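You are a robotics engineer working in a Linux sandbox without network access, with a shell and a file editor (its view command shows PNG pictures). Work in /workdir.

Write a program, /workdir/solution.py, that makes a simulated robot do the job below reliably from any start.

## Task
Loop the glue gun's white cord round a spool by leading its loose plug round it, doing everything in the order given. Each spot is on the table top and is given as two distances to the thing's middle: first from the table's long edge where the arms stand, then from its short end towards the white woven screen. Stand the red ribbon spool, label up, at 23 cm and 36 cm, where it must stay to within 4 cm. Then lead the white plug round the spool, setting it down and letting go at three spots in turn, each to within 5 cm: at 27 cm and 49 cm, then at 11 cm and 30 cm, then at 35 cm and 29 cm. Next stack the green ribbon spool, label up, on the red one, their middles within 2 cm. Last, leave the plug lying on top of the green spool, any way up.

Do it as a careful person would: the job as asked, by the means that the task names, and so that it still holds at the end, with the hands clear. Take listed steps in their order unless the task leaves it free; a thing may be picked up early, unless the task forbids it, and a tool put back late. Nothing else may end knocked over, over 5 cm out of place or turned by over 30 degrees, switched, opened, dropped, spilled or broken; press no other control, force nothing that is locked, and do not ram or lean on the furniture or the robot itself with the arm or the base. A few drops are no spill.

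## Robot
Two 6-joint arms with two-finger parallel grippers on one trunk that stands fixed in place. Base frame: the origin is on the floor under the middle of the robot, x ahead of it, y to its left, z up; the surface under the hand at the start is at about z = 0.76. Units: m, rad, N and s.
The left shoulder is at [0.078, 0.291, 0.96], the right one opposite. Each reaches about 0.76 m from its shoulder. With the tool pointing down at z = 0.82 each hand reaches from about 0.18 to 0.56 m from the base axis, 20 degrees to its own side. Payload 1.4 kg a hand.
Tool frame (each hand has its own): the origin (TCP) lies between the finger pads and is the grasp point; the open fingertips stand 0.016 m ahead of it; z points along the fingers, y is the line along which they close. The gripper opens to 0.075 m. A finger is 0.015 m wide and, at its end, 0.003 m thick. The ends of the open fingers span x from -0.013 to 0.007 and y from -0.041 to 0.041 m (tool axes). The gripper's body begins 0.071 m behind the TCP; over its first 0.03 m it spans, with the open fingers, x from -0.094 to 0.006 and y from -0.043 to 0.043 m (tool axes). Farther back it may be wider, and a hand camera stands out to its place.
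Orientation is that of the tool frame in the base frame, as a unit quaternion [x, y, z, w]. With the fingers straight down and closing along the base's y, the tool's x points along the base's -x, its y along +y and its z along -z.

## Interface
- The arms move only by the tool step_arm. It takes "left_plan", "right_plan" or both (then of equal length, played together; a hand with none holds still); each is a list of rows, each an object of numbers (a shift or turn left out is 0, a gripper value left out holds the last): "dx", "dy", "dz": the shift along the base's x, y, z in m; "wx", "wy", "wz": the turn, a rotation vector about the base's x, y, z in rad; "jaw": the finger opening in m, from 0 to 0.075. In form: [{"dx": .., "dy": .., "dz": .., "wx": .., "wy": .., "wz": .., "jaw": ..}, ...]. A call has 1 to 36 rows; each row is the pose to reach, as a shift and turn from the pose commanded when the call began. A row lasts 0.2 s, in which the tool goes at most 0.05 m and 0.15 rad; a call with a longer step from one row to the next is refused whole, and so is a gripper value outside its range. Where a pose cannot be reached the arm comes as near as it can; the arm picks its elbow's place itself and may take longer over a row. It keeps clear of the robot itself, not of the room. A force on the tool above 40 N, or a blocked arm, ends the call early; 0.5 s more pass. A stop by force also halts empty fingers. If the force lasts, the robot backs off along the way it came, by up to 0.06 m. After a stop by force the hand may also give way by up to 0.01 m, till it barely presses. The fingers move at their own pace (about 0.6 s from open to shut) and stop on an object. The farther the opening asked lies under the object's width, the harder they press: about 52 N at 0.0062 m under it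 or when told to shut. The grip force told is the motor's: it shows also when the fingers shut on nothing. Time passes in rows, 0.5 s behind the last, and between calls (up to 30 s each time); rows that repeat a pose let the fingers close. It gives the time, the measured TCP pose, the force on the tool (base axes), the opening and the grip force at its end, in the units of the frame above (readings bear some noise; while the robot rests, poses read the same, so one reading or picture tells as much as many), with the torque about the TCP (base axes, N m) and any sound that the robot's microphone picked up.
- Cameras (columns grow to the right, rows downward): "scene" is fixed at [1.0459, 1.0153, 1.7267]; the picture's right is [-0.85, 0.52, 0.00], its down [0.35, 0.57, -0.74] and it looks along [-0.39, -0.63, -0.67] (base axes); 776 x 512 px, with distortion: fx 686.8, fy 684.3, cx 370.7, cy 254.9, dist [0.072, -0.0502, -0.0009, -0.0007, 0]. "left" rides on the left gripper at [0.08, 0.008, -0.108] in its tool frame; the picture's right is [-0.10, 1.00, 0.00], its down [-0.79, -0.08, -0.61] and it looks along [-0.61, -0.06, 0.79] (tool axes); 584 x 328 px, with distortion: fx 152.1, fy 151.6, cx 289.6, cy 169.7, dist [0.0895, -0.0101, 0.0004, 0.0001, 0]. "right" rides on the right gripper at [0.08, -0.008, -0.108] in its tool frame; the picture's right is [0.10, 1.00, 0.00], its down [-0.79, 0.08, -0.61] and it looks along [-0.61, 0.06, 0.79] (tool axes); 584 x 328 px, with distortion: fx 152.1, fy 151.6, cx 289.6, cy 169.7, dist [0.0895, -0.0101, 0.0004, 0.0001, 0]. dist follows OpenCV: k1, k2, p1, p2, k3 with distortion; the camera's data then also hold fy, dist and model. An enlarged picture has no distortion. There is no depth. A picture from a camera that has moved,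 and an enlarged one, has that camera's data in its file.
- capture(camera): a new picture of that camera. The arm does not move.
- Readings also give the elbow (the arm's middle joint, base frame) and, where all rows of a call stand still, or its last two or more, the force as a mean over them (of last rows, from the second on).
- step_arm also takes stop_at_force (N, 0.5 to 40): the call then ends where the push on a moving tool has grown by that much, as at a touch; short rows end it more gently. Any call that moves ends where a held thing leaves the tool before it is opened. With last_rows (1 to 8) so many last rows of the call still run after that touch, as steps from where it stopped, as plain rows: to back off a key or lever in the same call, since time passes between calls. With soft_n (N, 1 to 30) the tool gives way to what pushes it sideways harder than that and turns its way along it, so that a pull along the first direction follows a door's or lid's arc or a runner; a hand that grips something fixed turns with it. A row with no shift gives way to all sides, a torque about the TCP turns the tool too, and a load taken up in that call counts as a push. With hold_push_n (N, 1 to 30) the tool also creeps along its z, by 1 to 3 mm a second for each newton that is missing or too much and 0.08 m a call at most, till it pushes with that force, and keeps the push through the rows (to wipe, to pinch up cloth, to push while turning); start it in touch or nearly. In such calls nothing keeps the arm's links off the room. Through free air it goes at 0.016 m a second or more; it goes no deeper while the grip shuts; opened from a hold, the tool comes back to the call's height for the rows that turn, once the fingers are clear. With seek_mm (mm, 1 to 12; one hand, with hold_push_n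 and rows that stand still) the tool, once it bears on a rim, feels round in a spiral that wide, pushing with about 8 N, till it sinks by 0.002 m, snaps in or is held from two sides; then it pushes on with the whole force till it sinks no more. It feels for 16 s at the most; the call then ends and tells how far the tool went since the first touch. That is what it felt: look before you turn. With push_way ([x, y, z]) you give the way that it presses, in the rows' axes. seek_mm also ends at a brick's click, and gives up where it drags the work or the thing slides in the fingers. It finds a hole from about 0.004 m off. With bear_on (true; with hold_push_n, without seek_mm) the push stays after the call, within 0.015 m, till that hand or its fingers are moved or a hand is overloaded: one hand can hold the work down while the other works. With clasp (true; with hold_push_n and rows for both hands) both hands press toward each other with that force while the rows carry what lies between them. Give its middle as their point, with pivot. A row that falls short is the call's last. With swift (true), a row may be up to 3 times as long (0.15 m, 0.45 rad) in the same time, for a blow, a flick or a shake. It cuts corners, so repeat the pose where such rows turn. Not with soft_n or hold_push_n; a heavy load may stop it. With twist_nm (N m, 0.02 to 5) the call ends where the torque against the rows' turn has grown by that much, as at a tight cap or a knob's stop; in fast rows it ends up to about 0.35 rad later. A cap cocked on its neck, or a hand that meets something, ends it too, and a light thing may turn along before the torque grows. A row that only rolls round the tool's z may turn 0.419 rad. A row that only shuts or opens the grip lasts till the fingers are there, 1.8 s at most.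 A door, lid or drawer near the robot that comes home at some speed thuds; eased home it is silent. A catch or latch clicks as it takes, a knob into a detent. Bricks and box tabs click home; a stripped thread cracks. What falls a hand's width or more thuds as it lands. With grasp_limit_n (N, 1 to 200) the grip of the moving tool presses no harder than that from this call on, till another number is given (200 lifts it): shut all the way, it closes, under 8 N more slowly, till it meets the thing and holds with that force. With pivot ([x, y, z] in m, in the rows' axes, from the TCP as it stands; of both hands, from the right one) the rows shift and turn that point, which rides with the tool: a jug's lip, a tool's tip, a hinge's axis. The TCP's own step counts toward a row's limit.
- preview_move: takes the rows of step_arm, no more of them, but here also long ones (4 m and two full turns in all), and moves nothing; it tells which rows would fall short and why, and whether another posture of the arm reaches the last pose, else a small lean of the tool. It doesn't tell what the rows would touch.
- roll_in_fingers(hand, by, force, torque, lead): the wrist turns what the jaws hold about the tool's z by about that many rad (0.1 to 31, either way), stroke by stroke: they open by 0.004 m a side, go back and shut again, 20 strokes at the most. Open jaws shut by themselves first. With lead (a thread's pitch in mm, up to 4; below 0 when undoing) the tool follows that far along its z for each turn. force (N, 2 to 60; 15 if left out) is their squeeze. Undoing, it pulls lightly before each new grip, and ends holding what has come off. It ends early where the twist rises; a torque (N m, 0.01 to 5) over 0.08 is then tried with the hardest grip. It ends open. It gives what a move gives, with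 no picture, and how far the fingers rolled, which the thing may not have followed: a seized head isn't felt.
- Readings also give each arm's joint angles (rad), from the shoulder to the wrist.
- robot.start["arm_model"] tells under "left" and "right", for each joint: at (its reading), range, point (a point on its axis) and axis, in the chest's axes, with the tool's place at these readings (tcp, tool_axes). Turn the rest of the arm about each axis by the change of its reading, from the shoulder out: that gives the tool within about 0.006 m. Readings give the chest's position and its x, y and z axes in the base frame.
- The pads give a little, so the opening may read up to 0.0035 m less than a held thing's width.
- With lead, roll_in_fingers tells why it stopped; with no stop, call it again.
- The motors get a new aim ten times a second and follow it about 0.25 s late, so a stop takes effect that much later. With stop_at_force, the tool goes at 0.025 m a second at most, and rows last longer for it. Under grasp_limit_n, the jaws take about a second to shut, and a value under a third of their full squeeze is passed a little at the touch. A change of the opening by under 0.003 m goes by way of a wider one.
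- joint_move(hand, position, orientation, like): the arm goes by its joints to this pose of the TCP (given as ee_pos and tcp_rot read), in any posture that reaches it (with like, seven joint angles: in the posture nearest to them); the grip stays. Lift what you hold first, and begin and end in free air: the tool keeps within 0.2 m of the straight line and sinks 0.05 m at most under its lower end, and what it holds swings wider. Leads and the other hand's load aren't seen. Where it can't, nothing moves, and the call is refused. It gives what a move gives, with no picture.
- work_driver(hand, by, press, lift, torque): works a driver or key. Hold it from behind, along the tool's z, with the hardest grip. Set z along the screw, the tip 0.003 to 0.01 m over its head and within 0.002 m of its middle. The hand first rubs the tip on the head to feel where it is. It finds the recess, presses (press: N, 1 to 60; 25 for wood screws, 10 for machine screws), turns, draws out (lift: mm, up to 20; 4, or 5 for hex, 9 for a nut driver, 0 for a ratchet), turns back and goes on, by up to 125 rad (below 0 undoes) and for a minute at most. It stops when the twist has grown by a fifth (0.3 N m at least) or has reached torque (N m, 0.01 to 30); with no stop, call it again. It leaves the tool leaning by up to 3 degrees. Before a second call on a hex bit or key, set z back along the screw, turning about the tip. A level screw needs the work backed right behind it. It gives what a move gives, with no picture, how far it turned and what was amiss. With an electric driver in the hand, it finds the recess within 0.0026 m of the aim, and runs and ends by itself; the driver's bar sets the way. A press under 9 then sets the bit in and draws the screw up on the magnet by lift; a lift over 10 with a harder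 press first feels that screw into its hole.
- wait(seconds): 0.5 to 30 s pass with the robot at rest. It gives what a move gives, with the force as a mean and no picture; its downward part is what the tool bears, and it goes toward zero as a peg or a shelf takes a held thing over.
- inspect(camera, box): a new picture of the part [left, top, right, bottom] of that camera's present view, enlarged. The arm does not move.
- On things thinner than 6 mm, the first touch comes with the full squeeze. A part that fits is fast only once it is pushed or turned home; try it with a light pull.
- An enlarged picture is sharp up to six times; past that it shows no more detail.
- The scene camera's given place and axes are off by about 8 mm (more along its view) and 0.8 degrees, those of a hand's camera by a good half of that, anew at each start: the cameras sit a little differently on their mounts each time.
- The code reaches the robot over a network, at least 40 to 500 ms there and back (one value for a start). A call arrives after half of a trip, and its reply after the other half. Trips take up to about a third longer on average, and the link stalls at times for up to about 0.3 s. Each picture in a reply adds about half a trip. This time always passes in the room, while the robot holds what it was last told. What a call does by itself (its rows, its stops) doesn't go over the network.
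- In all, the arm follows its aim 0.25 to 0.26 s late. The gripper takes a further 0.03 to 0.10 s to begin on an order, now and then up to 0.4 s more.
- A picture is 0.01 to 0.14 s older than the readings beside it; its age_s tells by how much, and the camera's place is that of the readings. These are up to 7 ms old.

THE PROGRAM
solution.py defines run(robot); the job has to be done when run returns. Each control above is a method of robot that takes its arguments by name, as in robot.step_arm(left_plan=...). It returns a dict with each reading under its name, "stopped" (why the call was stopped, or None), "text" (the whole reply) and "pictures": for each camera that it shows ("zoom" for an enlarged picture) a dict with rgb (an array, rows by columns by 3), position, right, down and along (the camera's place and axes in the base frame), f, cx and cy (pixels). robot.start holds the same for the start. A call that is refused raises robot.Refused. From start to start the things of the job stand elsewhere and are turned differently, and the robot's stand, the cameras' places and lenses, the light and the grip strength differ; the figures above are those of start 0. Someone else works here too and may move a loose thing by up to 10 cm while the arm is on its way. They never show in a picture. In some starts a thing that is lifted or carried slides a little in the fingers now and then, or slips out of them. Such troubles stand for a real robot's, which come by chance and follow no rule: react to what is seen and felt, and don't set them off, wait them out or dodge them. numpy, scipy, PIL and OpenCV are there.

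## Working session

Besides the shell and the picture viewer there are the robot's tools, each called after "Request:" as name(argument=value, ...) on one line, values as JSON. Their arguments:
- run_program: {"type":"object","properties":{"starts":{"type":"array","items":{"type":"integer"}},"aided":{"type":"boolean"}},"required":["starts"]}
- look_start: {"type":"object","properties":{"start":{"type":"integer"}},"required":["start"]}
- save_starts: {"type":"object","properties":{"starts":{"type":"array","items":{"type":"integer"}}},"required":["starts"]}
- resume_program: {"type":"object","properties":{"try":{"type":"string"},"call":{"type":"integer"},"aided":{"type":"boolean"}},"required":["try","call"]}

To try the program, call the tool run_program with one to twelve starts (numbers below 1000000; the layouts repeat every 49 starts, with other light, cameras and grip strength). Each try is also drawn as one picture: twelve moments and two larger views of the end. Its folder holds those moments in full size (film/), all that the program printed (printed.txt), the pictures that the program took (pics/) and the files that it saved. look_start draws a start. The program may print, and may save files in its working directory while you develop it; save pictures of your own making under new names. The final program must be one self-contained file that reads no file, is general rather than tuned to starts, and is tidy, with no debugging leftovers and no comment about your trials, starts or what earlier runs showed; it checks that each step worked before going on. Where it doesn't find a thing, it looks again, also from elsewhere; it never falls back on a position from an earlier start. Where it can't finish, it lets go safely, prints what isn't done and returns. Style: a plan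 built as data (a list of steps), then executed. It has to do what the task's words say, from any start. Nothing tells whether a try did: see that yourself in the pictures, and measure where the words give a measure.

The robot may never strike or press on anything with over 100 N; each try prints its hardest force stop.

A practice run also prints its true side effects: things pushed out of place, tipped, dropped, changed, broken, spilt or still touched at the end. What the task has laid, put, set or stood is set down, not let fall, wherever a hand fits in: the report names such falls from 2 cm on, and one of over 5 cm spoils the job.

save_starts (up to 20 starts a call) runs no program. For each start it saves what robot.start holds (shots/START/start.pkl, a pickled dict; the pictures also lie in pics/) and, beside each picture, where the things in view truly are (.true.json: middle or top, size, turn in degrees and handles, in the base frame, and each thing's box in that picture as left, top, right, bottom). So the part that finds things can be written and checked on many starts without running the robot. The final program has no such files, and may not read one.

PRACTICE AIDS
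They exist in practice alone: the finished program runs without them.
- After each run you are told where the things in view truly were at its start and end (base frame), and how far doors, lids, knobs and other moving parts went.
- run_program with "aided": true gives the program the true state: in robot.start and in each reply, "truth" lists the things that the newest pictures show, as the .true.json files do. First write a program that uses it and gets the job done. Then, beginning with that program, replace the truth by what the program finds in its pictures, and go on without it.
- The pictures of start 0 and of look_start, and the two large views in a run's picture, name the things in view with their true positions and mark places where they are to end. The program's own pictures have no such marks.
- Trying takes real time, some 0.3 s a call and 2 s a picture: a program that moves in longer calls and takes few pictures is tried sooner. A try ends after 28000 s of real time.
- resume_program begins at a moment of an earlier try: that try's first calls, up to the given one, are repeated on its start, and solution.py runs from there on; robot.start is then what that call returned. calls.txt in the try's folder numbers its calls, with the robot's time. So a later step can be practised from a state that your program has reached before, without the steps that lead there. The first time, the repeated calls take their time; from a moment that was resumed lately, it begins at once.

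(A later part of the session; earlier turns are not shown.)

View /workdir/dev/a.png

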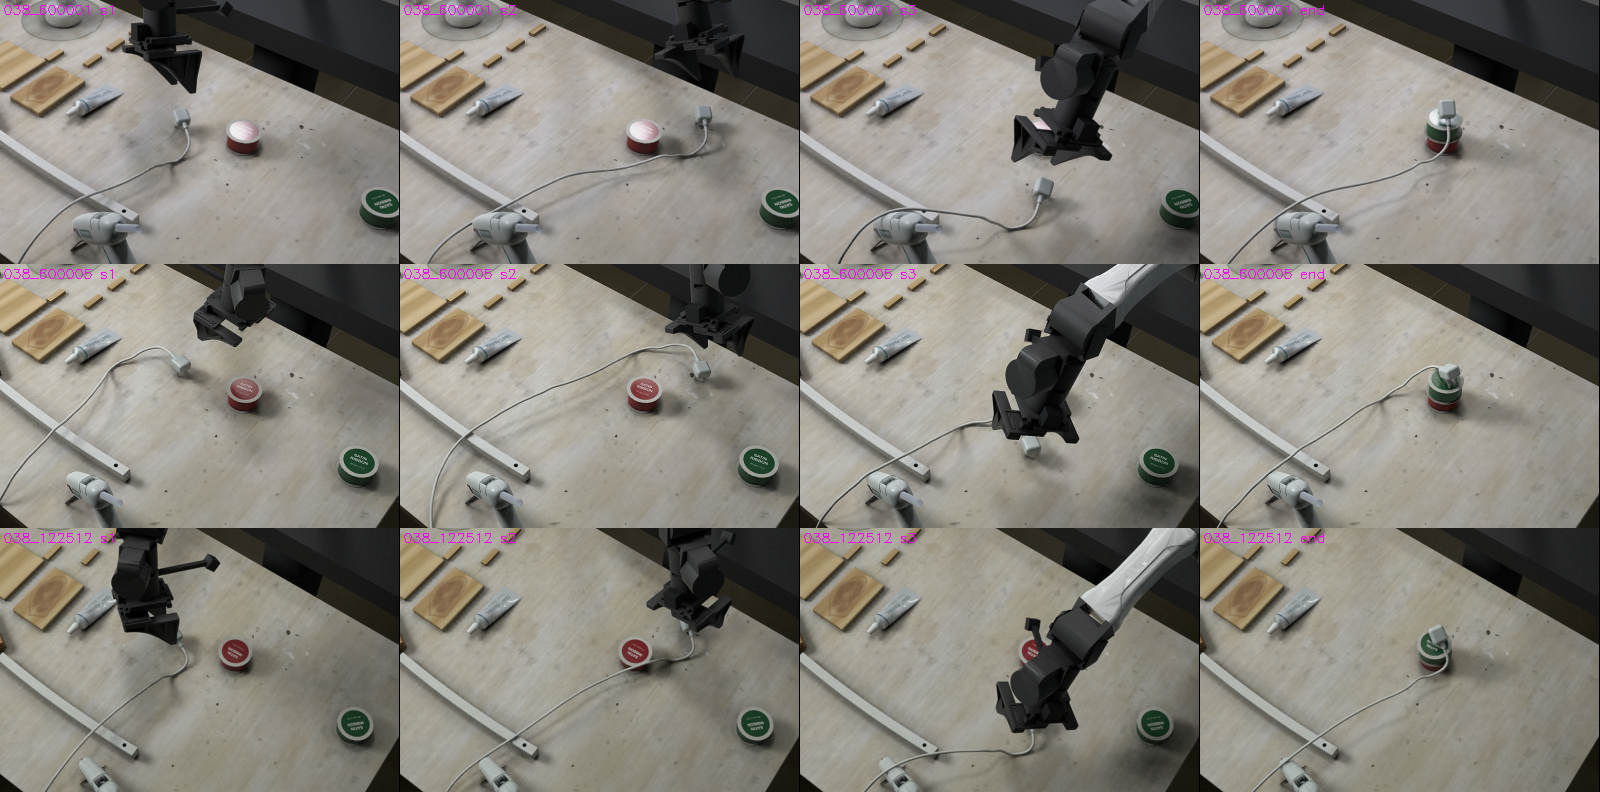

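Request:
run_program(starts=[600002,600007,5000,700003,700010,700017,700024,700031,700038,700045,700053,700061], aided=true)

```text
start 600002: the program ran to its end; ended at 594 s after 373 calls; force stops 0; side effects: none; picture: runs/039_start600002/film.png
truly, at the start (base frame, m): ribbon spool middle [0.454, -0.065, 0.777], turned 169.0 degrees; craft table far end top [0.55, 0.23, 0.76], turned 0.0 degrees; glue gun plug middle [0.539, -0.005, 0.78], turned -172.0 degrees; craft table top [0.66, -0.5, 0.76], turned 0.0 degrees; ribbon spool middle [0.369, -0.222, 0.777], turned 136.0 degrees; small wooden block middle [0.33, -0.33, 0.765], turned 0.0 degrees; small wooden block middle [0.25, -0.33, 0.765], turned 0.0 degrees; small wooden block middle [0.41, -0.33, 0.765], turned 0.0 degrees; craft adhesive tube middle [0.52, -0.23, 0.771], turned 90.0 degrees; adhesive tube cap middle [0.582, -0.23, 0.779], turned 90.0 degrees; small wooden block middle [0.45, -0.41, 0.765], turned 0.0 degrees; wooden plaque middle [0.55, -0.33, 0.767], turned 0.0 degrees; candle holder middle [0.318, -0.506, 0.822], turned 0.0 degrees; round glass plate middle [0.32, -0.51, 0.762], turned 0.0 degrees
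truly, at the end (base frame, m): ribbon spool middle [0.429, 0.076, 0.777], turned -174.0 degrees; craft table far end top [0.55, 0.23, 0.76], turned 0.0 degrees; glue gun plug middle [0.423, 0.09, 0.846], turned 180.0 degrees; craft table top [0.66, -0.5, 0.76], turned 0.0 degrees; ribbon spool middle [0.43, 0.074, 0.811], turned 180.0 degrees; candle holder middle [0.318, -0.506, 0.822], turned 0.0 degrees; round glass plate middle [0.32, -0.51, 0.762], turned 0.0 degrees; small wooden block middle [0.25, -0.33, 0.765], turned 0.0 degrees; small wooden block middle [0.33, -0.33, 0.765], turned 0.0 degrees; small wooden block middle [0.41, -0.33, 0.765], turned 0.0 degrees; small wooden block middle [0.45, -0.41, 0.765], turned 0.0 degrees; square base board middle [0.545, -0.47, 0.766], turned 0.0 degrees; wooden plaque middle [0.55, -0.33, 0.767], turned 0.0 degrees; wooden slat middle [0.237, -0.82, 0.773], turned 90.0 degrees; wooden slat middle [0.286, -0.82, 0.773], turned 90.0 degrees; craft adhesive tube middle [0.52, -0.23, 0.771], turned 90.0 degrees
truly, parts that move: front screen wing turns from 0 (shut) to 80 (open) degrees: 0 at the start, 0 to 0 on the way, 0 at the end; loaded glue stick slides from 0 (shut) to 134 (open) mm: 0 at the start, 0 to 0 on the way, 0 at the end; glue gun stand turns from 0 (shut) to 120 (open) degrees: -0 at the start, -0 to -0 on the way, -0 at the end; glue gun trigger turns from 0 (shut) to 20 (open) degrees: -0 at the start, -0 to -0 on the way, -0 at the end

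start 600007: the program ran to its end; ended at 804 s after 406 calls; force stops 0; side effects: none; picture: runs/039_start600007/film.png
truly, at the start (base frame, m): ribbon spool middle [0.496, -0.04, 0.777], turned -137.0 degrees; craft table far end top [0.6, 0.23, 0.76], turned 0.0 degrees; glue gun plug middle [0.708, -0.009, 0.78], turned -27.0 degrees; craft table top [0.71, -0.5, 0.76], turned 0.0 degrees; ribbon spool middle [0.321, -0.125, 0.777], turned -177.0 degrees; small wooden block middle [0.3, -0.33, 0.765], turned 0.0 degrees; small wooden block middle [0.38, -0.33, 0.765], turned 0.0 degrees; small wooden block middle [0.46, -0.33, 0.765], turned 0.0 degrees; craft adhesive tube middle [0.57, -0.23, 0.771], turned 90.0 degrees; adhesive tube cap middle [0.632, -0.23, 0.779], turned 90.0 degrees; small wooden block middle [0.5, -0.41, 0.765], turned 0.0 degrees; wooden plaque middle [0.6, -0.33, 0.767], turned 0.0 degrees; candle holder middle [0.368, -0.506, 0.822], turned 0.0 degrees
truly, at the end (base frame, m): ribbon spool middle [0.476, 0.085, 0.777], turned -126.0 degrees; craft table far end top [0.6, 0.23, 0.76], turned 0.0 degrees; glue gun plug middle [0.474, 0.074, 0.846], turned -37.0 degrees; craft table top [0.71, -0.5, 0.76], turned 0.0 degrees; ribbon spool middle [0.479, 0.083, 0.811], turned -159.0 degrees; candle holder middle [0.368, -0.506, 0.822], turned 0.0 degrees; small wooden block middle [0.3, -0.33, 0.765], turned 0.0 degrees; round glass plate middle [0.37, -0.51, 0.762], turned 0.0 degrees; small wooden block middle [0.38, -0.33, 0.765], turned 0.0 degrees; small wooden block middle [0.46, -0.33, 0.765], turned 0.0 degrees; small wooden block middle [0.5, -0.41, 0.765], turned 0.0 degrees; front screen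 wing middle [0.044, 0.812, 0.847], turned to 0.0 degrees (shut 0.0, open 80.0); wooden slat middle [0.287, -0.82, 0.773], turned 90.0 degrees; square base board middle [0.595, -0.47, 0.766], turned 0.0 degrees; wooden slat middle [0.336, -0.82, 0.773], turned 90.0 degrees
truly, parts that move: front screen wing turns from 0 (shut) to 80 (open) degrees: 0 at the start, 0 to 0 on the way, 0 at the end; glue gun stand turns from 0 (shut) to 120 (open) degrees: -0 at the start, -0 to -0 on the way, -0 at the end; loaded glue stick slides from 0 (shut) to 134 (open) mm: 0 at the start, 0 to 0 on the way, 0 at the end; glue gun trigger turns from 0 (shut) to 20 (open) degrees: -0 at the start, -0 to -0 on the way, -0 at the end

start 5000: the program ran to its end; ended at 593 s after 381 calls; force stops 0; side effects: none; picture: runs/039_start5000/film.png
truly, at the start (base frame, m): ribbon spool middle [0.496, -0.04, 0.777], turned -137.0 degrees; craft table far end top [0.6, 0.23, 0.76], turned 0.0 degrees; glue gun plug middle [0.708, -0.009, 0.78], turned -27.0 degrees; craft table top [0.71, -0.5, 0.76], turned 0.0 degrees; ribbon spool middle [0.321, -0.125, 0.777], turned -177.0 degrees; small wooden block middle [0.3, -0.33, 0.765], turned 0.0 degrees; small wooden block middle [0.38, -0.33, 0.765], turned 0.0 degrees; small wooden block middle [0.46, -0.33, 0.765], turned 0.0 degrees; craft adhesive tube middle [0.57, -0.23, 0.771], turned 90.0 degrees; adhesive tube cap middle [0.632, -0.23, 0.779], turned 90.0 degrees; small wooden block middle [0.5, -0.41, 0.765], turned 0.0 degrees; wooden plaque middle [0.6, -0.33, 0.767], turned 0.0 degrees; candle holder middle [0.368, -0.506, 0.822], turned 0.0 degrees; round glass plate middle [0.37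, -0.51, 0.762], turned 0.0 degrees
truly, at the end (base frame, m): ribbon spool middle [0.475, 0.086, 0.777], turned -126.0 degrees; craft table far end top [0.6, 0.23, 0.76], turned 0.0 degrees; glue gun plug middle [0.464, 0.068, 0.846], turned -34.0 degrees; craft table top [0.71, -0.5, 0.76], turned 0.0 degrees; ribbon spool middle [0.477, 0.082, 0.811], turned -159.0 degrees; candle holder middle [0.368, -0.506, 0.822], turned 0.0 degrees; small wooden block middle [0.3, -0.33, 0.765], turned 0.0 degrees; round glass plate middle [0.37, -0.51, 0.762], turned 0.0 degrees; small wooden block middle [0.38, -0.33, 0.765], turned 0.0 degrees; small wooden block middle [0.46, -0.33, 0.765], turned 0.0 degrees; small wooden block middle [0.5, -0.41, 0.765], turned 0.0 degrees; front screen wing middle [0.044, 0.812, 0.847], turned to 0.0 degrees (shut 0.0, open 80.0); wooden slat middle [0.287, -0.82, 0.773], turned 90.0 degrees; wooden slat middle [0.336, -0.82, 0.773], turned 90.0 degrees; square base board middle [0.595, -0.47, 0.766], turned 0.0 degrees
truly, parts that move: front screen wing turns from 0 (shut) to 80 (open) degrees: 0 at the start, 0 to 0 on the way, 0 at the end; glue gun stand turns from 0 (shut) to 120 (open) degrees: -0 at the start, -0 to -0 on the way, -0 at the end; glue gun trigger turns from 0 (shut) to 20 (open) degrees: -0 at the start, -0 to -0 on the way, -0 at the end; loaded glue stick slides from 0 (shut) to 134 (open) mm: 0 at the start, 0 to 0 on the way, 0 at the end

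start 700003: the program ran to its end; ended at 692 s after 381 calls; force stops 0; side effects: none; picture: runs/039_start700003/film.png
truly, at the start (base frame, m): ribbon spool middle [0.455, -0.075, 0.777], turned 46.0 degrees; craft table far end top [0.55, 0.23, 0.76], turned 0.0 degrees; glue gun plug middle [0.624, -0.039, 0.78], turned 99.0 degrees; craft table top [0.66, -0.5, 0.76], turned 0.0 degrees; ribbon spool middle [0.287, -0.216, 0.777], turned -116.0 degrees; small wooden block middle [0.33, -0.33, 0.765], turned 0.0 degrees; small wooden block middle [0.25, -0.33, 0.765], turned 0.0 degrees; small wooden block middle [0.41, -0.33, 0.765], turned 0.0 degrees; craft adhesive tube middle [0.52, -0.23, 0.771], turned 90.0 degrees; adhesive tube cap middle [0.582, -0.23, 0.779], turned 90.0 degrees; wooden plaque middle [0.55, -0.33, 0.767], turned 0.0 degrees; small wooden block middle [0.45, -0.41, 0.765], turned 0.0 degrees; candle holder middle [0.318, -0.506, 0.822], turned 0.0 degrees
truly, at the end (base frame, m): ribbon spool middle [0.426, 0.094, 0.777], turned 62.0 degrees; craft table far end top [0.55, 0.23, 0.76], turned 0.0 degrees; glue gun plug middle [0.438, 0.085, 0.846], turned 88.0 degrees; craft table top [0.66, -0.5, 0.76], turned 0.0 degrees; ribbon spool middle [0.43, 0.089, 0.811], turned -42.0 degrees; candle holder middle [0.318, -0.506, 0.822], turned 0.0 degrees; round glass plate middle [0.32, -0.51, 0.762], turned 0.0 degrees; small wooden block middle [0.25, -0.33, 0.765], turned 0.0 degrees; small wooden block middle [0.33, -0.33, 0.765], turned 0.0 degrees; small wooden block middle [0.41, -0.33, 0.765], turned 0.0 degrees; small wooden block middle [0.45, -0.41, 0.765], turned 0.0 degrees; square base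 board middle [0.545, -0.47, 0.766], turned 0.0 degrees; wooden plaque middle [0.55, -0.33, 0.767], turned 0.0 degrees; wooden slat middle [0.237, -0.82, 0.773], turned 90.0 degrees; craft adhesive tube middle [0.52, -0.23, 0.771], turned 90.0 degrees; wooden slat middle [0.286, -0.82, 0.773], turned 90.0 degrees
truly, parts that move: glue gun trigger turns from 0 (shut) to 20 (open) degrees: -0 at the start, -0 to -0 on the way, -0 at the end; loaded glue stick slides from 0 (shut) to 134 (open) mm: 0 at the start, 0 to 0 on the way, 0 at the end; glue gun stand turns from 0 (shut) to 120 (open) degrees: -0 at the start, -0 to -0 on the way, -0 at the end; front screen wing turns from 0 (shut) to 80 (open) degrees: 0 at the start, 0 to 0 on the way, 0 at the end

start 700010: the program ran to its end; ended at 592 s after 377 calls; force stops 0; side effects: none; picture: runs/039_start700010/film.png
truly, at the start (base frame, m): ribbon spool middle [0.455, -0.03, 0.777], turned 78.0 degrees; craft table far end top [0.55, 0.28, 0.76], turned 0.0 degrees; glue gun plug middle [0.61, -0.012, 0.78], turned -23.0 degrees; craft table top [0.66, -0.45, 0.76], turned 0.0 degrees; ribbon spool middle [0.308, -0.087, 0.777], turned -103.0 degrees; small wooden block middle [0.33, -0.28, 0.765], turned 0.0 degrees; small wooden block middle [0.25, -0.28, 0.765], turned 0.0 degrees; small wooden block middle [0.41, -0.28, 0.765], turned 0.0 degrees; craft adhesive tube middle [0.52, -0.18, 0.771], turned 90.0 degrees; adhesive tube cap middle [0.582, -0.18, 0.779], turned 90.0 degrees; wooden plaque middle [0.55, -0.28, 0.767], turned 0.0 degrees; small wooden block middle [0.45, -0.36, 0.765], turned 0.0 degrees; candle holder middle [0.318, -0.456, 0.822], turned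 0.0 degrees; round glass plate middle [0.32, -0.46, 0.762], turned 0.0 degrees; square base board middle [0.545, -0.42, 0.766], turned 0.0 degrees; wooden slat middle [0.723, -0.08, 0.773], turned 90.0 degrees
truly, at the end (base frame, m): ribbon spool middle [0.424, 0.128, 0.777], turned 92.0 degrees; craft table far end top [0.55, 0.28, 0.76], turned 0.0 degrees; glue gun plug middle [0.441, 0.134, 0.842], turned -45.0 degrees; craft table top [0.66, -0.45, 0.76], turned 0.0 degrees; ribbon spool middle [0.427, 0.126, 0.811], turned -72.0 degrees; candle holder middle [0.318, -0.456, 0.822], turned 0.0 degrees; round glass plate middle [0.32, -0.46, 0.762], turned 0.0 degrees; small wooden block middle [0.25, -0.28, 0.765], turned 0.0 degrees; small wooden block middle [0.33, -0.28, 0.765], turned 0.0 degrees; small wooden block middle [0.45, -0.36, 0.765], turned 0.0 degrees; small wooden block middle [0.41, -0.28, 0.765], turned 0.0 degrees; wooden slat middle [0.237, -0.77, 0.773], turned 90.0 degrees; square base board middle [0.545, -0.42, 0.766], turned 0.0 degrees; wooden slat middle [0.286, -0.77, 0.773], turned 90.0 degrees; wooden slat middle [0.337, -0.77, 0.773], turned 90.0 degrees; paint brush middle [0.562, -0.55, 0.767], turned -17.0 degrees
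truly, parts that move: glue gun stand turns from 0 (shut) to 120 (open) degrees: -0 at the start, -0 to -0 on the way, -0 at the end; loaded glue stick slides from 0 (shut) to 134 (open) mm: 0 at the start, 0 to 0 on the way, 0 at the end; glue gun trigger turns from 0 (shut) to 20 (open) degrees: -0 at the start, -0 to -0 on the way, -0 at the end

start 700017: the program ran to its end; ended at 615 s after 370 calls; force stops 0; side effects: none; picture: runs/039_start700017/film.png
truly, at the start (base frame, m): ribbon spool middle [0.52, -0.109, 0.777], turned -33.0 degrees; craft table far end top [0.6, 0.18, 0.76], turned 0.0 degrees; glue gun plug middle [0.61, -0.086, 0.78], turned -109.0 degrees; craft table top [0.71, -0.55, 0.76], turned 0.0 degrees; ribbon spool middle [0.326, -0.176, 0.777], turned 144.0 degrees; small wooden block middle [0.38, -0.38, 0.765], turned 0.0 degrees; small wooden block middle [0.3, -0.38, 0.765], turned 0.0 degrees; small wooden block middle [0.46, -0.38, 0.765], turned 0.0 degrees; craft adhesive tube middle [0.57, -0.28, 0.771], turned 90.0 degrees; adhesive tube cap middle [0.632, -0.28, 0.779], turned 90.0 degrees; wooden plaque middle [0.6, -0.38, 0.767], turned 0.0 degrees; small wooden block middle [0.5, -0.46, 0.765], turned 0.0 degrees; candle holder middle [0.368, -0.556, 0.822], turned 0.0 degrees; round glass plate middle [0.37, -0.56, 0.762], turned 0.0 degrees
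truly, at the end (base frame, m): ribbon spool middle [0.477, 0.049, 0.777], turned -17.0 degrees; craft table far end top [0.6, 0.18, 0.76], turned 0.0 degrees; glue gun plug middle [0.483, 0.047, 0.844], turned -110.0 degrees; craft table top [0.71, -0.55, 0.76], turned 0.0 degrees; ribbon spool middle [0.479, 0.047, 0.811], turned 168.0 degrees; candle holder middle [0.368, -0.556, 0.822], turned 0.0 degrees; small wooden block middle [0.3, -0.38, 0.765], turned 0.0 degrees; small wooden block middle [0.38, -0.38, 0.765], turned 0.0 degrees; round glass plate middle [0.37, -0.56, 0.762], turned 0.0 degrees; small wooden block middle [0.46, -0.38, 0.765], turned 0.0 degrees; small wooden block middle [0.5, -0.46, 0.765], turned 0.0 degrees; front screen wing middle [0.044, 0.762, 0.847], turned to 0.0 degrees (shut 0.0, open 80.0); square base board middle [0.595, -0.52, 0.766], turned 0.0 degrees; craft adhesive tube middle [0.57, -0.28, 0.771], turned 90.0 degrees; wooden plaque middle [0.6, -0.38, 0.767], turned 0.0 degrees
truly, parts that move: front screen wing turns from 0 (shut) to 80 (open) degrees: 0 at the start, 0 to 0 on the way, 0 at the end; glue gun stand turns from 0 (shut) to 120 (open) degrees: -0 at the start, -0 to -0 on the way, -0 at the end; glue gun trigger turns from 0 (shut) to 20 (open) degrees: -0 at the start, -0 to -0 on the way, -0 at the end; loaded glue stick slides from 0 (shut) to 134 (open) mm: 0 at the start, 0 to 0 on the way, 0 at the end; glue gun switch slides from 0 (shut) to 9 (open) mm: 9 at the start, 9 to 9 on the way, 9 at the end

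start 700024: the program ran to its end; ended at 645 s after 393 calls; force stops 0; side effects: none; picture: runs/039_start700024/film.png
truly, at the start (base frame, m): ribbon spool middle [0.467, -0.124, 0.777], turned 130.0 degrees; craft table far end top [0.5, 0.18, 0.76], turned 0.0 degrees; glue gun plug middle [0.614, -0.102, 0.78], turned -78.0 degrees; craft table top [0.61, -0.55, 0.76], turned 0.0 degrees; ribbon spool middle [0.331, -0.146, 0.777], turned 69.0 degrees; craft adhesive tube middle [0.47, -0.28, 0.771], turned 90.0 degrees; small wooden block middle [0.36, -0.38, 0.765], turned 0.0 degrees; adhesive tube cap middle [0.532, -0.28, 0.779], turned 90.0 degrees; small wooden block middle [0.28, -0.38, 0.765], turned 0.0 degrees; small wooden block middle [0.2, -0.38, 0.765], turned 0.0 degrees; wooden plaque middle [0.5, -0.38, 0.767], turned 0.0 degrees; small wooden block middle [0.4, -0.46, 0.765], turned 0.0 degrees; wooden slat middle [0.673, -0.18, 0.773], turned 90.0 degrees; candle holder middle [0.268, -0.556, 0.822], turned 0.0 degrees; square base board middle [0.495, -0.52, 0.766], turned 0.0 degrees; round glass plate middle [0.27, -0.56, 0.762], turned 0.0 degrees
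truly, at the end (base frame, m): ribbon spool middle [0.389, 0.032, 0.777], turned 153.0 degrees; craft table far end top [0.5, 0.18, 0.76], turned 0.0 degrees; glue gun plug middle [0.401, 0.026, 0.848], turned 11.0 degrees; craft table top [0.61, -0.55, 0.76], turned 0.0 degrees; ribbon spool middle [0.391, 0.03, 0.811], turned 129.0 degrees; candle holder middle [0.268, -0.556, 0.822], turned 0.0 degrees; small wooden block middle [0.2, -0.38, 0.765], turned 0.0 degrees; small wooden block middle [0.28, -0.38, 0.765], turned 0.0 degrees; round glass plate middle [0.27, -0.56, 0.762], turned 0.0 degrees; small wooden block middle [0.36, -0.38, 0.765], turned 0.0 degrees; small wooden block middle [0.4, -0.46, 0.765], turned 0.0 degrees; square base board middle [0.495, -0.52, 0.766], turned 0.0 degrees; wooden plaque middle [0.5, -0.38, 0.767], turned 0.0 degrees; craft adhesive tube middle [0.47, -0.28, 0.771], turned 90.0 degrees; adhesive tube cap middle [0.532, -0.28, 0.779], turned 90.0 degrees; paint brush middle [0.512, -0.65, 0.767], turned -17.0 degrees
truly, parts that move: front screen wing turns from 0 (shut) to 80 (open) degrees: 0 at the start, 0 to 0 on the way, 0 at the end; glue gun stand turns from 0 (shut) to 120 (open) degrees: -0 at the start, -0 to -0 on the way, -0 at the end; glue gun trigger turns from 0 (shut) to 20 (open) degrees: -0 at the start, -0 to -0 on the way, -0 at the end; loaded glue stick slides from 0 (shut) to 134 (open) mm: 0 at the start, 0 to 0 on the way, 0 at the end; glue gun switch slides from 0 (shut) to 9 (open) mm: 9 at the start, 9 to 9 on the way, 9 at the end

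start 700031: the program ran to its end; ended at 732 s after 429 calls; force stops 0; side effects: none; picture: runs/039_start700031/film.png
truly, at the start (base frame, m): ribbon spool middle [0.541, -0.031, 0.777], turned -70.0 degrees; craft table far end top [0.6, 0.23, 0.76], turned 0.0 degrees; glue gun plug middle [0.725, -0.005, 0.78], turned -110.0 degrees; craft table top [0.71, -0.5, 0.76], turned 0.0 degrees; ribbon spool middle [0.439, -0.094, 0.777], turned -90.0 degrees; small wooden block middle [0.3, -0.33, 0.765], turned 0.0 degrees; small wooden block middle [0.38, -0.33, 0.765], turned 0.0 degrees; small wooden block middle [0.46, -0.33, 0.765], turned 0.0 degrees; craft adhesive tube middle [0.57, -0.23, 0.771], turned 90.0 degrees; adhesive tube cap middle [0.632, -0.23, 0.779], turned 90.0 degrees; small wooden block middle [0.5, -0.41, 0.765], turned 0.0 degrees; wooden plaque middle [0.6, -0.33, 0.767], turned 0.0 degrees; candle holder middle [0.368, -0.506, 0.822], turned 0.0 degrees
truly, at the end (base frame, m): ribbon spool middle [0.472, 0.088, 0.777], turned -56.0 degrees; craft table far end top [0.6, 0.23, 0.76], turned 0.0 degrees; glue gun plug middle [0.469, 0.085, 0.844], turned -4.0 degrees; craft table top [0.71, -0.5, 0.76], turned 0.0 degrees; ribbon spool middle [0.475, 0.087, 0.811], turned -64.0 degrees; candle holder middle [0.368, -0.506, 0.822], turned 0.0 degrees; small wooden block middle [0.3, -0.33, 0.765], turned 0.0 degrees; round glass plate middle [0.37, -0.51, 0.762], turned 0.0 degrees; small wooden block middle [0.38, -0.33, 0.765], turned 0.0 degrees; small wooden block middle [0.46, -0.33, 0.765], turned 0.0 degrees; small wooden block middle [0.5, -0.41, 0.765], turned 0.0 degrees; front screen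 wing middle [0.044, 0.812, 0.847], turned to 0.0 degrees (shut 0.0, open 80.0); wooden slat middle [0.287, -0.82, 0.773], turned 90.0 degrees; wooden slat middle [0.336, -0.82, 0.773], turned 90.0 degrees; square base board middle [0.595, -0.47, 0.766], turned 0.0 degrees
truly, parts that move: front screen wing turns from 0 (shut) to 80 (open) degrees: 0 at the start, 0 to 0 on the way, 0 at the end; glue gun stand turns from 0 (shut) to 120 (open) degrees: -0 at the start, -0 to -0 on the way, -0 at the end; glue gun trigger turns from 0 (shut) to 20 (open) degrees: -0 at the start, -0 to -0 on the way, -0 at the end; loaded glue stick slides from 0 (shut) to 134 (open) mm: 0 at the start, 0 to 0 on the way, 0 at the end

start 700038: the program ran to its end; ended at 602 s after 369 calls; force stops 0; side effects: none; picture: runs/039_start700038/film.png
truly, at the start (base frame, m): ribbon spool middle [0.414, -0.104, 0.777], turned -71.0 degrees; craft table far end top [0.5, 0.18, 0.76], turned 0.0 degrees; glue gun plug middle [0.499, -0.08, 0.78], turned -51.0 degrees; craft table top [0.61, -0.55, 0.76], turned 0.0 degrees; ribbon spool middle [0.319, -0.243, 0.777], turned -24.0 degrees; craft adhesive tube middle [0.47, -0.28, 0.771], turned 90.0 degrees; small wooden block middle [0.36, -0.38, 0.765], turned 0.0 degrees; small wooden block middle [0.28, -0.38, 0.765], turned 0.0 degrees; adhesive tube cap middle [0.532, -0.28, 0.779], turned 90.0 degrees; small wooden block middle [0.2, -0.38, 0.765], turned 0.0 degrees; wooden plaque middle [0.5, -0.38, 0.767], turned 0.0 degrees; small wooden block middle [0.4, -0.46, 0.765], turned 0.0 degrees; candle holder middle [0.268, -0.556, 0.822], turned 0.0 degrees; wooden slat middle [0.673,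 -0.18, 0.773], turned 90.0 degrees; square base board middle [0.495, -0.52, 0.766], turned 0.0 degrees; round glass plate middle [0.27, -0.56, 0.762], turned 0.0 degrees
truly, at the end (base frame, m): ribbon spool middle [0.389, 0.037, 0.777], turned -57.0 degrees; craft table far end top [0.5, 0.18, 0.76], turned 0.0 degrees; glue gun plug middle [0.412, 0.04, 0.843], turned -55.0 degrees; craft table top [0.61, -0.55, 0.76], turned 0.0 degrees; ribbon spool middle [0.391, 0.035, 0.811], turned 22.0 degrees; candle holder middle [0.268, -0.556, 0.822], turned 0.0 degrees; small wooden block middle [0.2, -0.38, 0.765], turned 0.0 degrees; small wooden block middle [0.28, -0.38, 0.765], turned 0.0 degrees; round glass plate middle [0.27, -0.56, 0.762], turned 0.0 degrees; small wooden block middle [0.36, -0.38, 0.765], turned 0.0 degrees; small wooden block middle [0.4, -0.46, 0.765], turned 0.0 degrees; square base board middle [0.495, -0.52, 0.766], turned 0.0 degrees; wooden plaque middle [0.5, -0.38, 0.767], turned 0.0 degrees; craft adhesive tube middle [0.47, -0.28, 0.771], turned 90.0 degrees; adhesive tube cap middle [0.532, -0.28, 0.779], turned 90.0 degrees; paint brush middle [0.512, -0.65, 0.767], turned -17.0 degrees
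truly, parts that move: front screen wing turns from 0 (shut) to 80 (open) degrees: 0 at the start, 0 to 0 on the way, 0 at the end; glue gun stand turns from 0 (shut) to 120 (open) degrees: -0 at the start, -0 to -0 on the way, -0 at the end; glue gun trigger turns from 0 (shut) to 20 (open) degrees: -0 at the start, -0 to -0 on the way, -0 at the end; loaded glue stick slides from 0 (shut) to 134 (open) mm: 0 at the start, 0 to 0 on the way, 0 at the end; glue gun switch slides from 0 (shut) to 9 (open) mm: 9 at the start, 9 to 9 on the way, 9 at the end

start 700045: the program ran to its end; ended at 718 s after 391 calls; force stops 0; side effects: none; picture: runs/039_start700045/film.png
truly, at the start (base frame, m): ribbon spool middle [0.549, -0.093, 0.777], turned -142.0 degrees; craft table far end top [0.6, 0.18, 0.76], turned 0.0 degrees; glue gun plug middle [0.694, -0.06, 0.78], turned -109.0 degrees; craft table top [0.71, -0.55, 0.76], turned 0.0 degrees; ribbon spool middle [0.414, -0.286, 0.777], turned -152.0 degrees; small wooden block middle [0.38, -0.38, 0.765], turned 0.0 degrees; small wooden block middle [0.3, -0.38, 0.765], turned 0.0 degrees; small wooden block middle [0.46, -0.38, 0.765], turned 0.0 degrees; craft adhesive tube middle [0.57, -0.28, 0.771], turned 90.0 degrees; adhesive tube cap middle [0.632, -0.28, 0.779], turned 90.0 degrees; small wooden block middle [0.5, -0.46, 0.765], turned 0.0 degrees; wooden plaque middle [0.6, -0.38, 0.767], turned 0.0 degrees; candle holder middle [0.368, -0.556, 0.822], turned 0.0 degrees; round glass plate middle [0.37, -0.56, 0.762], turned 0.0 degrees
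truly, at the end (base frame, m): ribbon spool middle [0.477, 0.024, 0.777], turned -138.0 degrees; craft table far end top [0.6, 0.18, 0.76], turned 0.0 degrees; glue gun plug middle [0.471, 0.021, 0.843], turned -52.0 degrees; craft table top [0.71, -0.55, 0.76], turned 0.0 degrees; ribbon spool middle [0.482, 0.021, 0.811], turned -103.0 degrees; candle holder middle [0.368, -0.556, 0.822], turned 0.0 degrees; small wooden block middle [0.3, -0.38, 0.765], turned 0.0 degrees; small wooden block middle [0.38, -0.38, 0.765], turned 0.0 degrees; round glass plate middle [0.37, -0.56, 0.762], turned 0.0 degrees; small wooden block middle [0.46, -0.38, 0.765], turned 0.0 degrees; small wooden block middle [0.5, -0.46, 0.765], turned 0.0 degrees; front screen wing middle [0.044, 0.762, 0.847], turned to 0.0 degrees (shut 0.0, open 80.0); square base board middle [0.595, -0.52, 0.766], turned 0.0 degrees; craft adhesive tube middle [0.57, -0.28, 0.771], turned 90.0 degrees; wooden plaque middle [0.6, -0.38, 0.767], turned 0.0 degrees
truly, parts that move: front screen wing turns from 0 (shut) to 80 (open) degrees: 0 at the start, 0 to 0 on the way, 0 at the end; glue gun stand turns from 0 (shut) to 120 (open) degrees: -0 at the start, -0 to -0 on the way, -0 at the end; glue gun trigger turns from 0 (shut) to 20 (open) degrees: -0 at the start, -0 to -0 on the way, -0 at the end; loaded glue stick slides from 0 (shut) to 134 (open) mm: 0 at the start, 0 to 0 on the way, 0 at the end; glue gun switch slides from 0 (shut) to 9 (open) mm: 9 at the start, 9 to 9 on the way, 9 at the end

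start 700053: the program ran to its end; ended at 736 s after 406 calls; force stops 0; side effects: none; picture: runs/039_start700053/film.png
truly, at the start (base frame, m): ribbon spool middle [0.497, -0.1, 0.777], turned 95.0 degrees; craft table far end top [0.6, 0.28, 0.76], turned 0.0 degrees; glue gun plug middle [0.611, 0.042, 0.78], turned 162.0 degrees; craft table top [0.71, -0.45, 0.76], turned 0.0 degrees; ribbon spool middle [0.355, -0.124, 0.777], turned 172.0 degrees; candle holder middle [0.368, -0.456, 0.822], turned 0.0 degrees; round glass plate middle [0.37, -0.46, 0.762], turned 0.0 degrees; small wooden block middle [0.3, -0.28, 0.765], turned 0.0 degrees; small wooden block middle [0.38, -0.28, 0.765], turned 0.0 degrees; small wooden block middle [0.5, -0.36, 0.765], turned 0.0 degrees; small wooden block middle [0.46, -0.28, 0.765], turned 0.0 degrees; wooden slat middle [0.287, -0.77, 0.773], turned 90.0 degrees; wooden slat middle [0.336, -0.77, 0.773], turned 90.0 degrees; square base board middle [0.595, -0.42, 0.766], turned 0.0 degrees; wooden slat middle [0.387, -0.77, 0.773], turned 90.0 degrees; paint brush middle [0.612, -0.55, 0.767], turned -17.0 degrees
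truly, at the end (base frame, m): ribbon spool middle [0.478, 0.121, 0.777], turned 121.0 degrees; craft table far end top [0.6, 0.28, 0.76], turned 0.0 degrees; glue gun plug middle [0.477, 0.131, 0.845], turned 163.0 degrees; craft table top [0.71, -0.45, 0.76], turned 0.0 degrees; ribbon spool middle [0.481, 0.122, 0.811], turned -161.0 degrees; candle holder middle [0.368, -0.456, 0.822], turned 0.0 degrees; round glass plate middle [0.37, -0.46, 0.762], turned 0.0 degrees; small wooden block middle [0.3, -0.28, 0.765], turned 0.0 degrees; small wooden block middle [0.38, -0.28, 0.765], turned 0.0 degrees; small wooden block middle [0.46, -0.28, 0.765], turned 0.0 degrees; small wooden block middle [0.5, -0.36, 0.765], turned 0.0 degrees; wooden slat middle [0.287, -0.77, 0.773], turned 90.0 degrees; wooden slat middle [0.336, -0.77, 0.773], turned 90.0 degrees; wooden slat middle [0.387, -0.77, 0.773], turned 90.0 degrees; square base board middle [0.595, -0.42, 0.766], turned 0.0 degrees
truly, parts that move: loaded glue stick slides from 0 (shut) to 134 (open) mm: 0 at the start, 0 to 0 on the way, 0 at the end; glue gun trigger turns from 0 (shut) to 20 (open) degrees: -0 at the start, -0 to -0 on the way, -0 at the end; glue gun switch slides from 0 (shut) to 9 (open) mm: 9 at the start, 9 to 9 on the way, 9 at the end; glue gun stand turns from 0 (shut) to 120 (open) degrees: -0 at the start, -0 to -0 on the way, -0 at the end

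start 700061: the program ran to its end; ended at 790 s after 461 calls; force stops 0; side effects: none; picture: runs/039_start700061/film.png
truly, at the start (base frame, m): ribbon spool middle [0.496, -0.083, 0.777], turned -98.0 degrees; craft table far end top [0.6, 0.23, 0.76], turned 0.0 degrees; glue gun plug middle [0.591, -0.055, 0.78], turned -149.0 degrees; craft table top [0.71, -0.5, 0.76], turned 0.0 degrees; ribbon spool middle [0.35, -0.197, 0.777], turned -174.0 degrees; small wooden block middle [0.3, -0.33, 0.765], turned 0.0 degrees; small wooden block middle [0.38, -0.33, 0.765], turned 0.0 degrees; small wooden block middle [0.46, -0.33, 0.765], turned 0.0 degrees; craft adhesive tube middle [0.57, -0.23, 0.771], turned 90.0 degrees; candle holder middle [0.368, -0.506, 0.822], turned 0.0 degrees; small wooden block middle [0.5, -0.41, 0.765], turned 0.0 degrees; adhesive tube cap middle [0.632, -0.23, 0.779], turned 90.0 degrees; wooden plaque middle [0.6, -0.33, 0.767], turned 0.0 degrees; round glass plate middle [0.37, -0.51, 0.762], turned 0.0 degrees
truly, at the end (base frame, m): ribbon spool middle [0.473, 0.099, 0.777], turned -81.0 degrees; craft table far end top [0.6, 0.23, 0.76], turned 0.0 degrees; glue gun plug middle [0.476, 0.107, 0.845], turned -157.0 degrees; craft table top [0.71, -0.5, 0.76], turned 0.0 degrees; ribbon spool middle [0.473, 0.099, 0.811], turned -140.0 degrees; candle holder middle [0.368, -0.506, 0.822], turned 0.0 degrees; small wooden block middle [0.3, -0.33, 0.765], turned 0.0 degrees; round glass plate middle [0.37, -0.51, 0.762], turned 0.0 degrees; small wooden block middle [0.38, -0.33, 0.765], turned 0.0 degrees; small wooden block middle [0.46, -0.33, 0.765], turned 0.0 degrees; small wooden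 block middle [0.5, -0.41, 0.765], turned 0.0 degrees; wooden slat middle [0.287, -0.82, 0.773], turned 90.0 degrees; front screen wing middle [0.044, 0.812, 0.847], turned to 0.0 degrees (shut 0.0, open 80.0); wooden slat middle [0.336, -0.82, 0.773], turned 90.0 degrees; square base board middle [0.595, -0.47, 0.766], turned 0.0 degrees
truly, parts that move: front screen wing turns from 0 (shut) to 80 (open) degrees: 0 at the start, 0 to 0 on the way, 0 at the end; glue gun stand turns from 0 (shut) to 120 (open) degrees: -0 at the start, -0 to -0 on the way, -0 at the end; loaded glue stick slides from 0 (shut) to 134 (open) mm: 0 at the start, 0 to 0 on the way, 0 at the end; glue gun trigger turns from 0 (shut) to 20 (open) degrees: -0 at the start, -0 to -0 on the way, -0 at the end; glue gun switch slides from 0 (shut) to 9 (open) mm: 9 at the start, 9 to 9 on the way, 9 at the end
```

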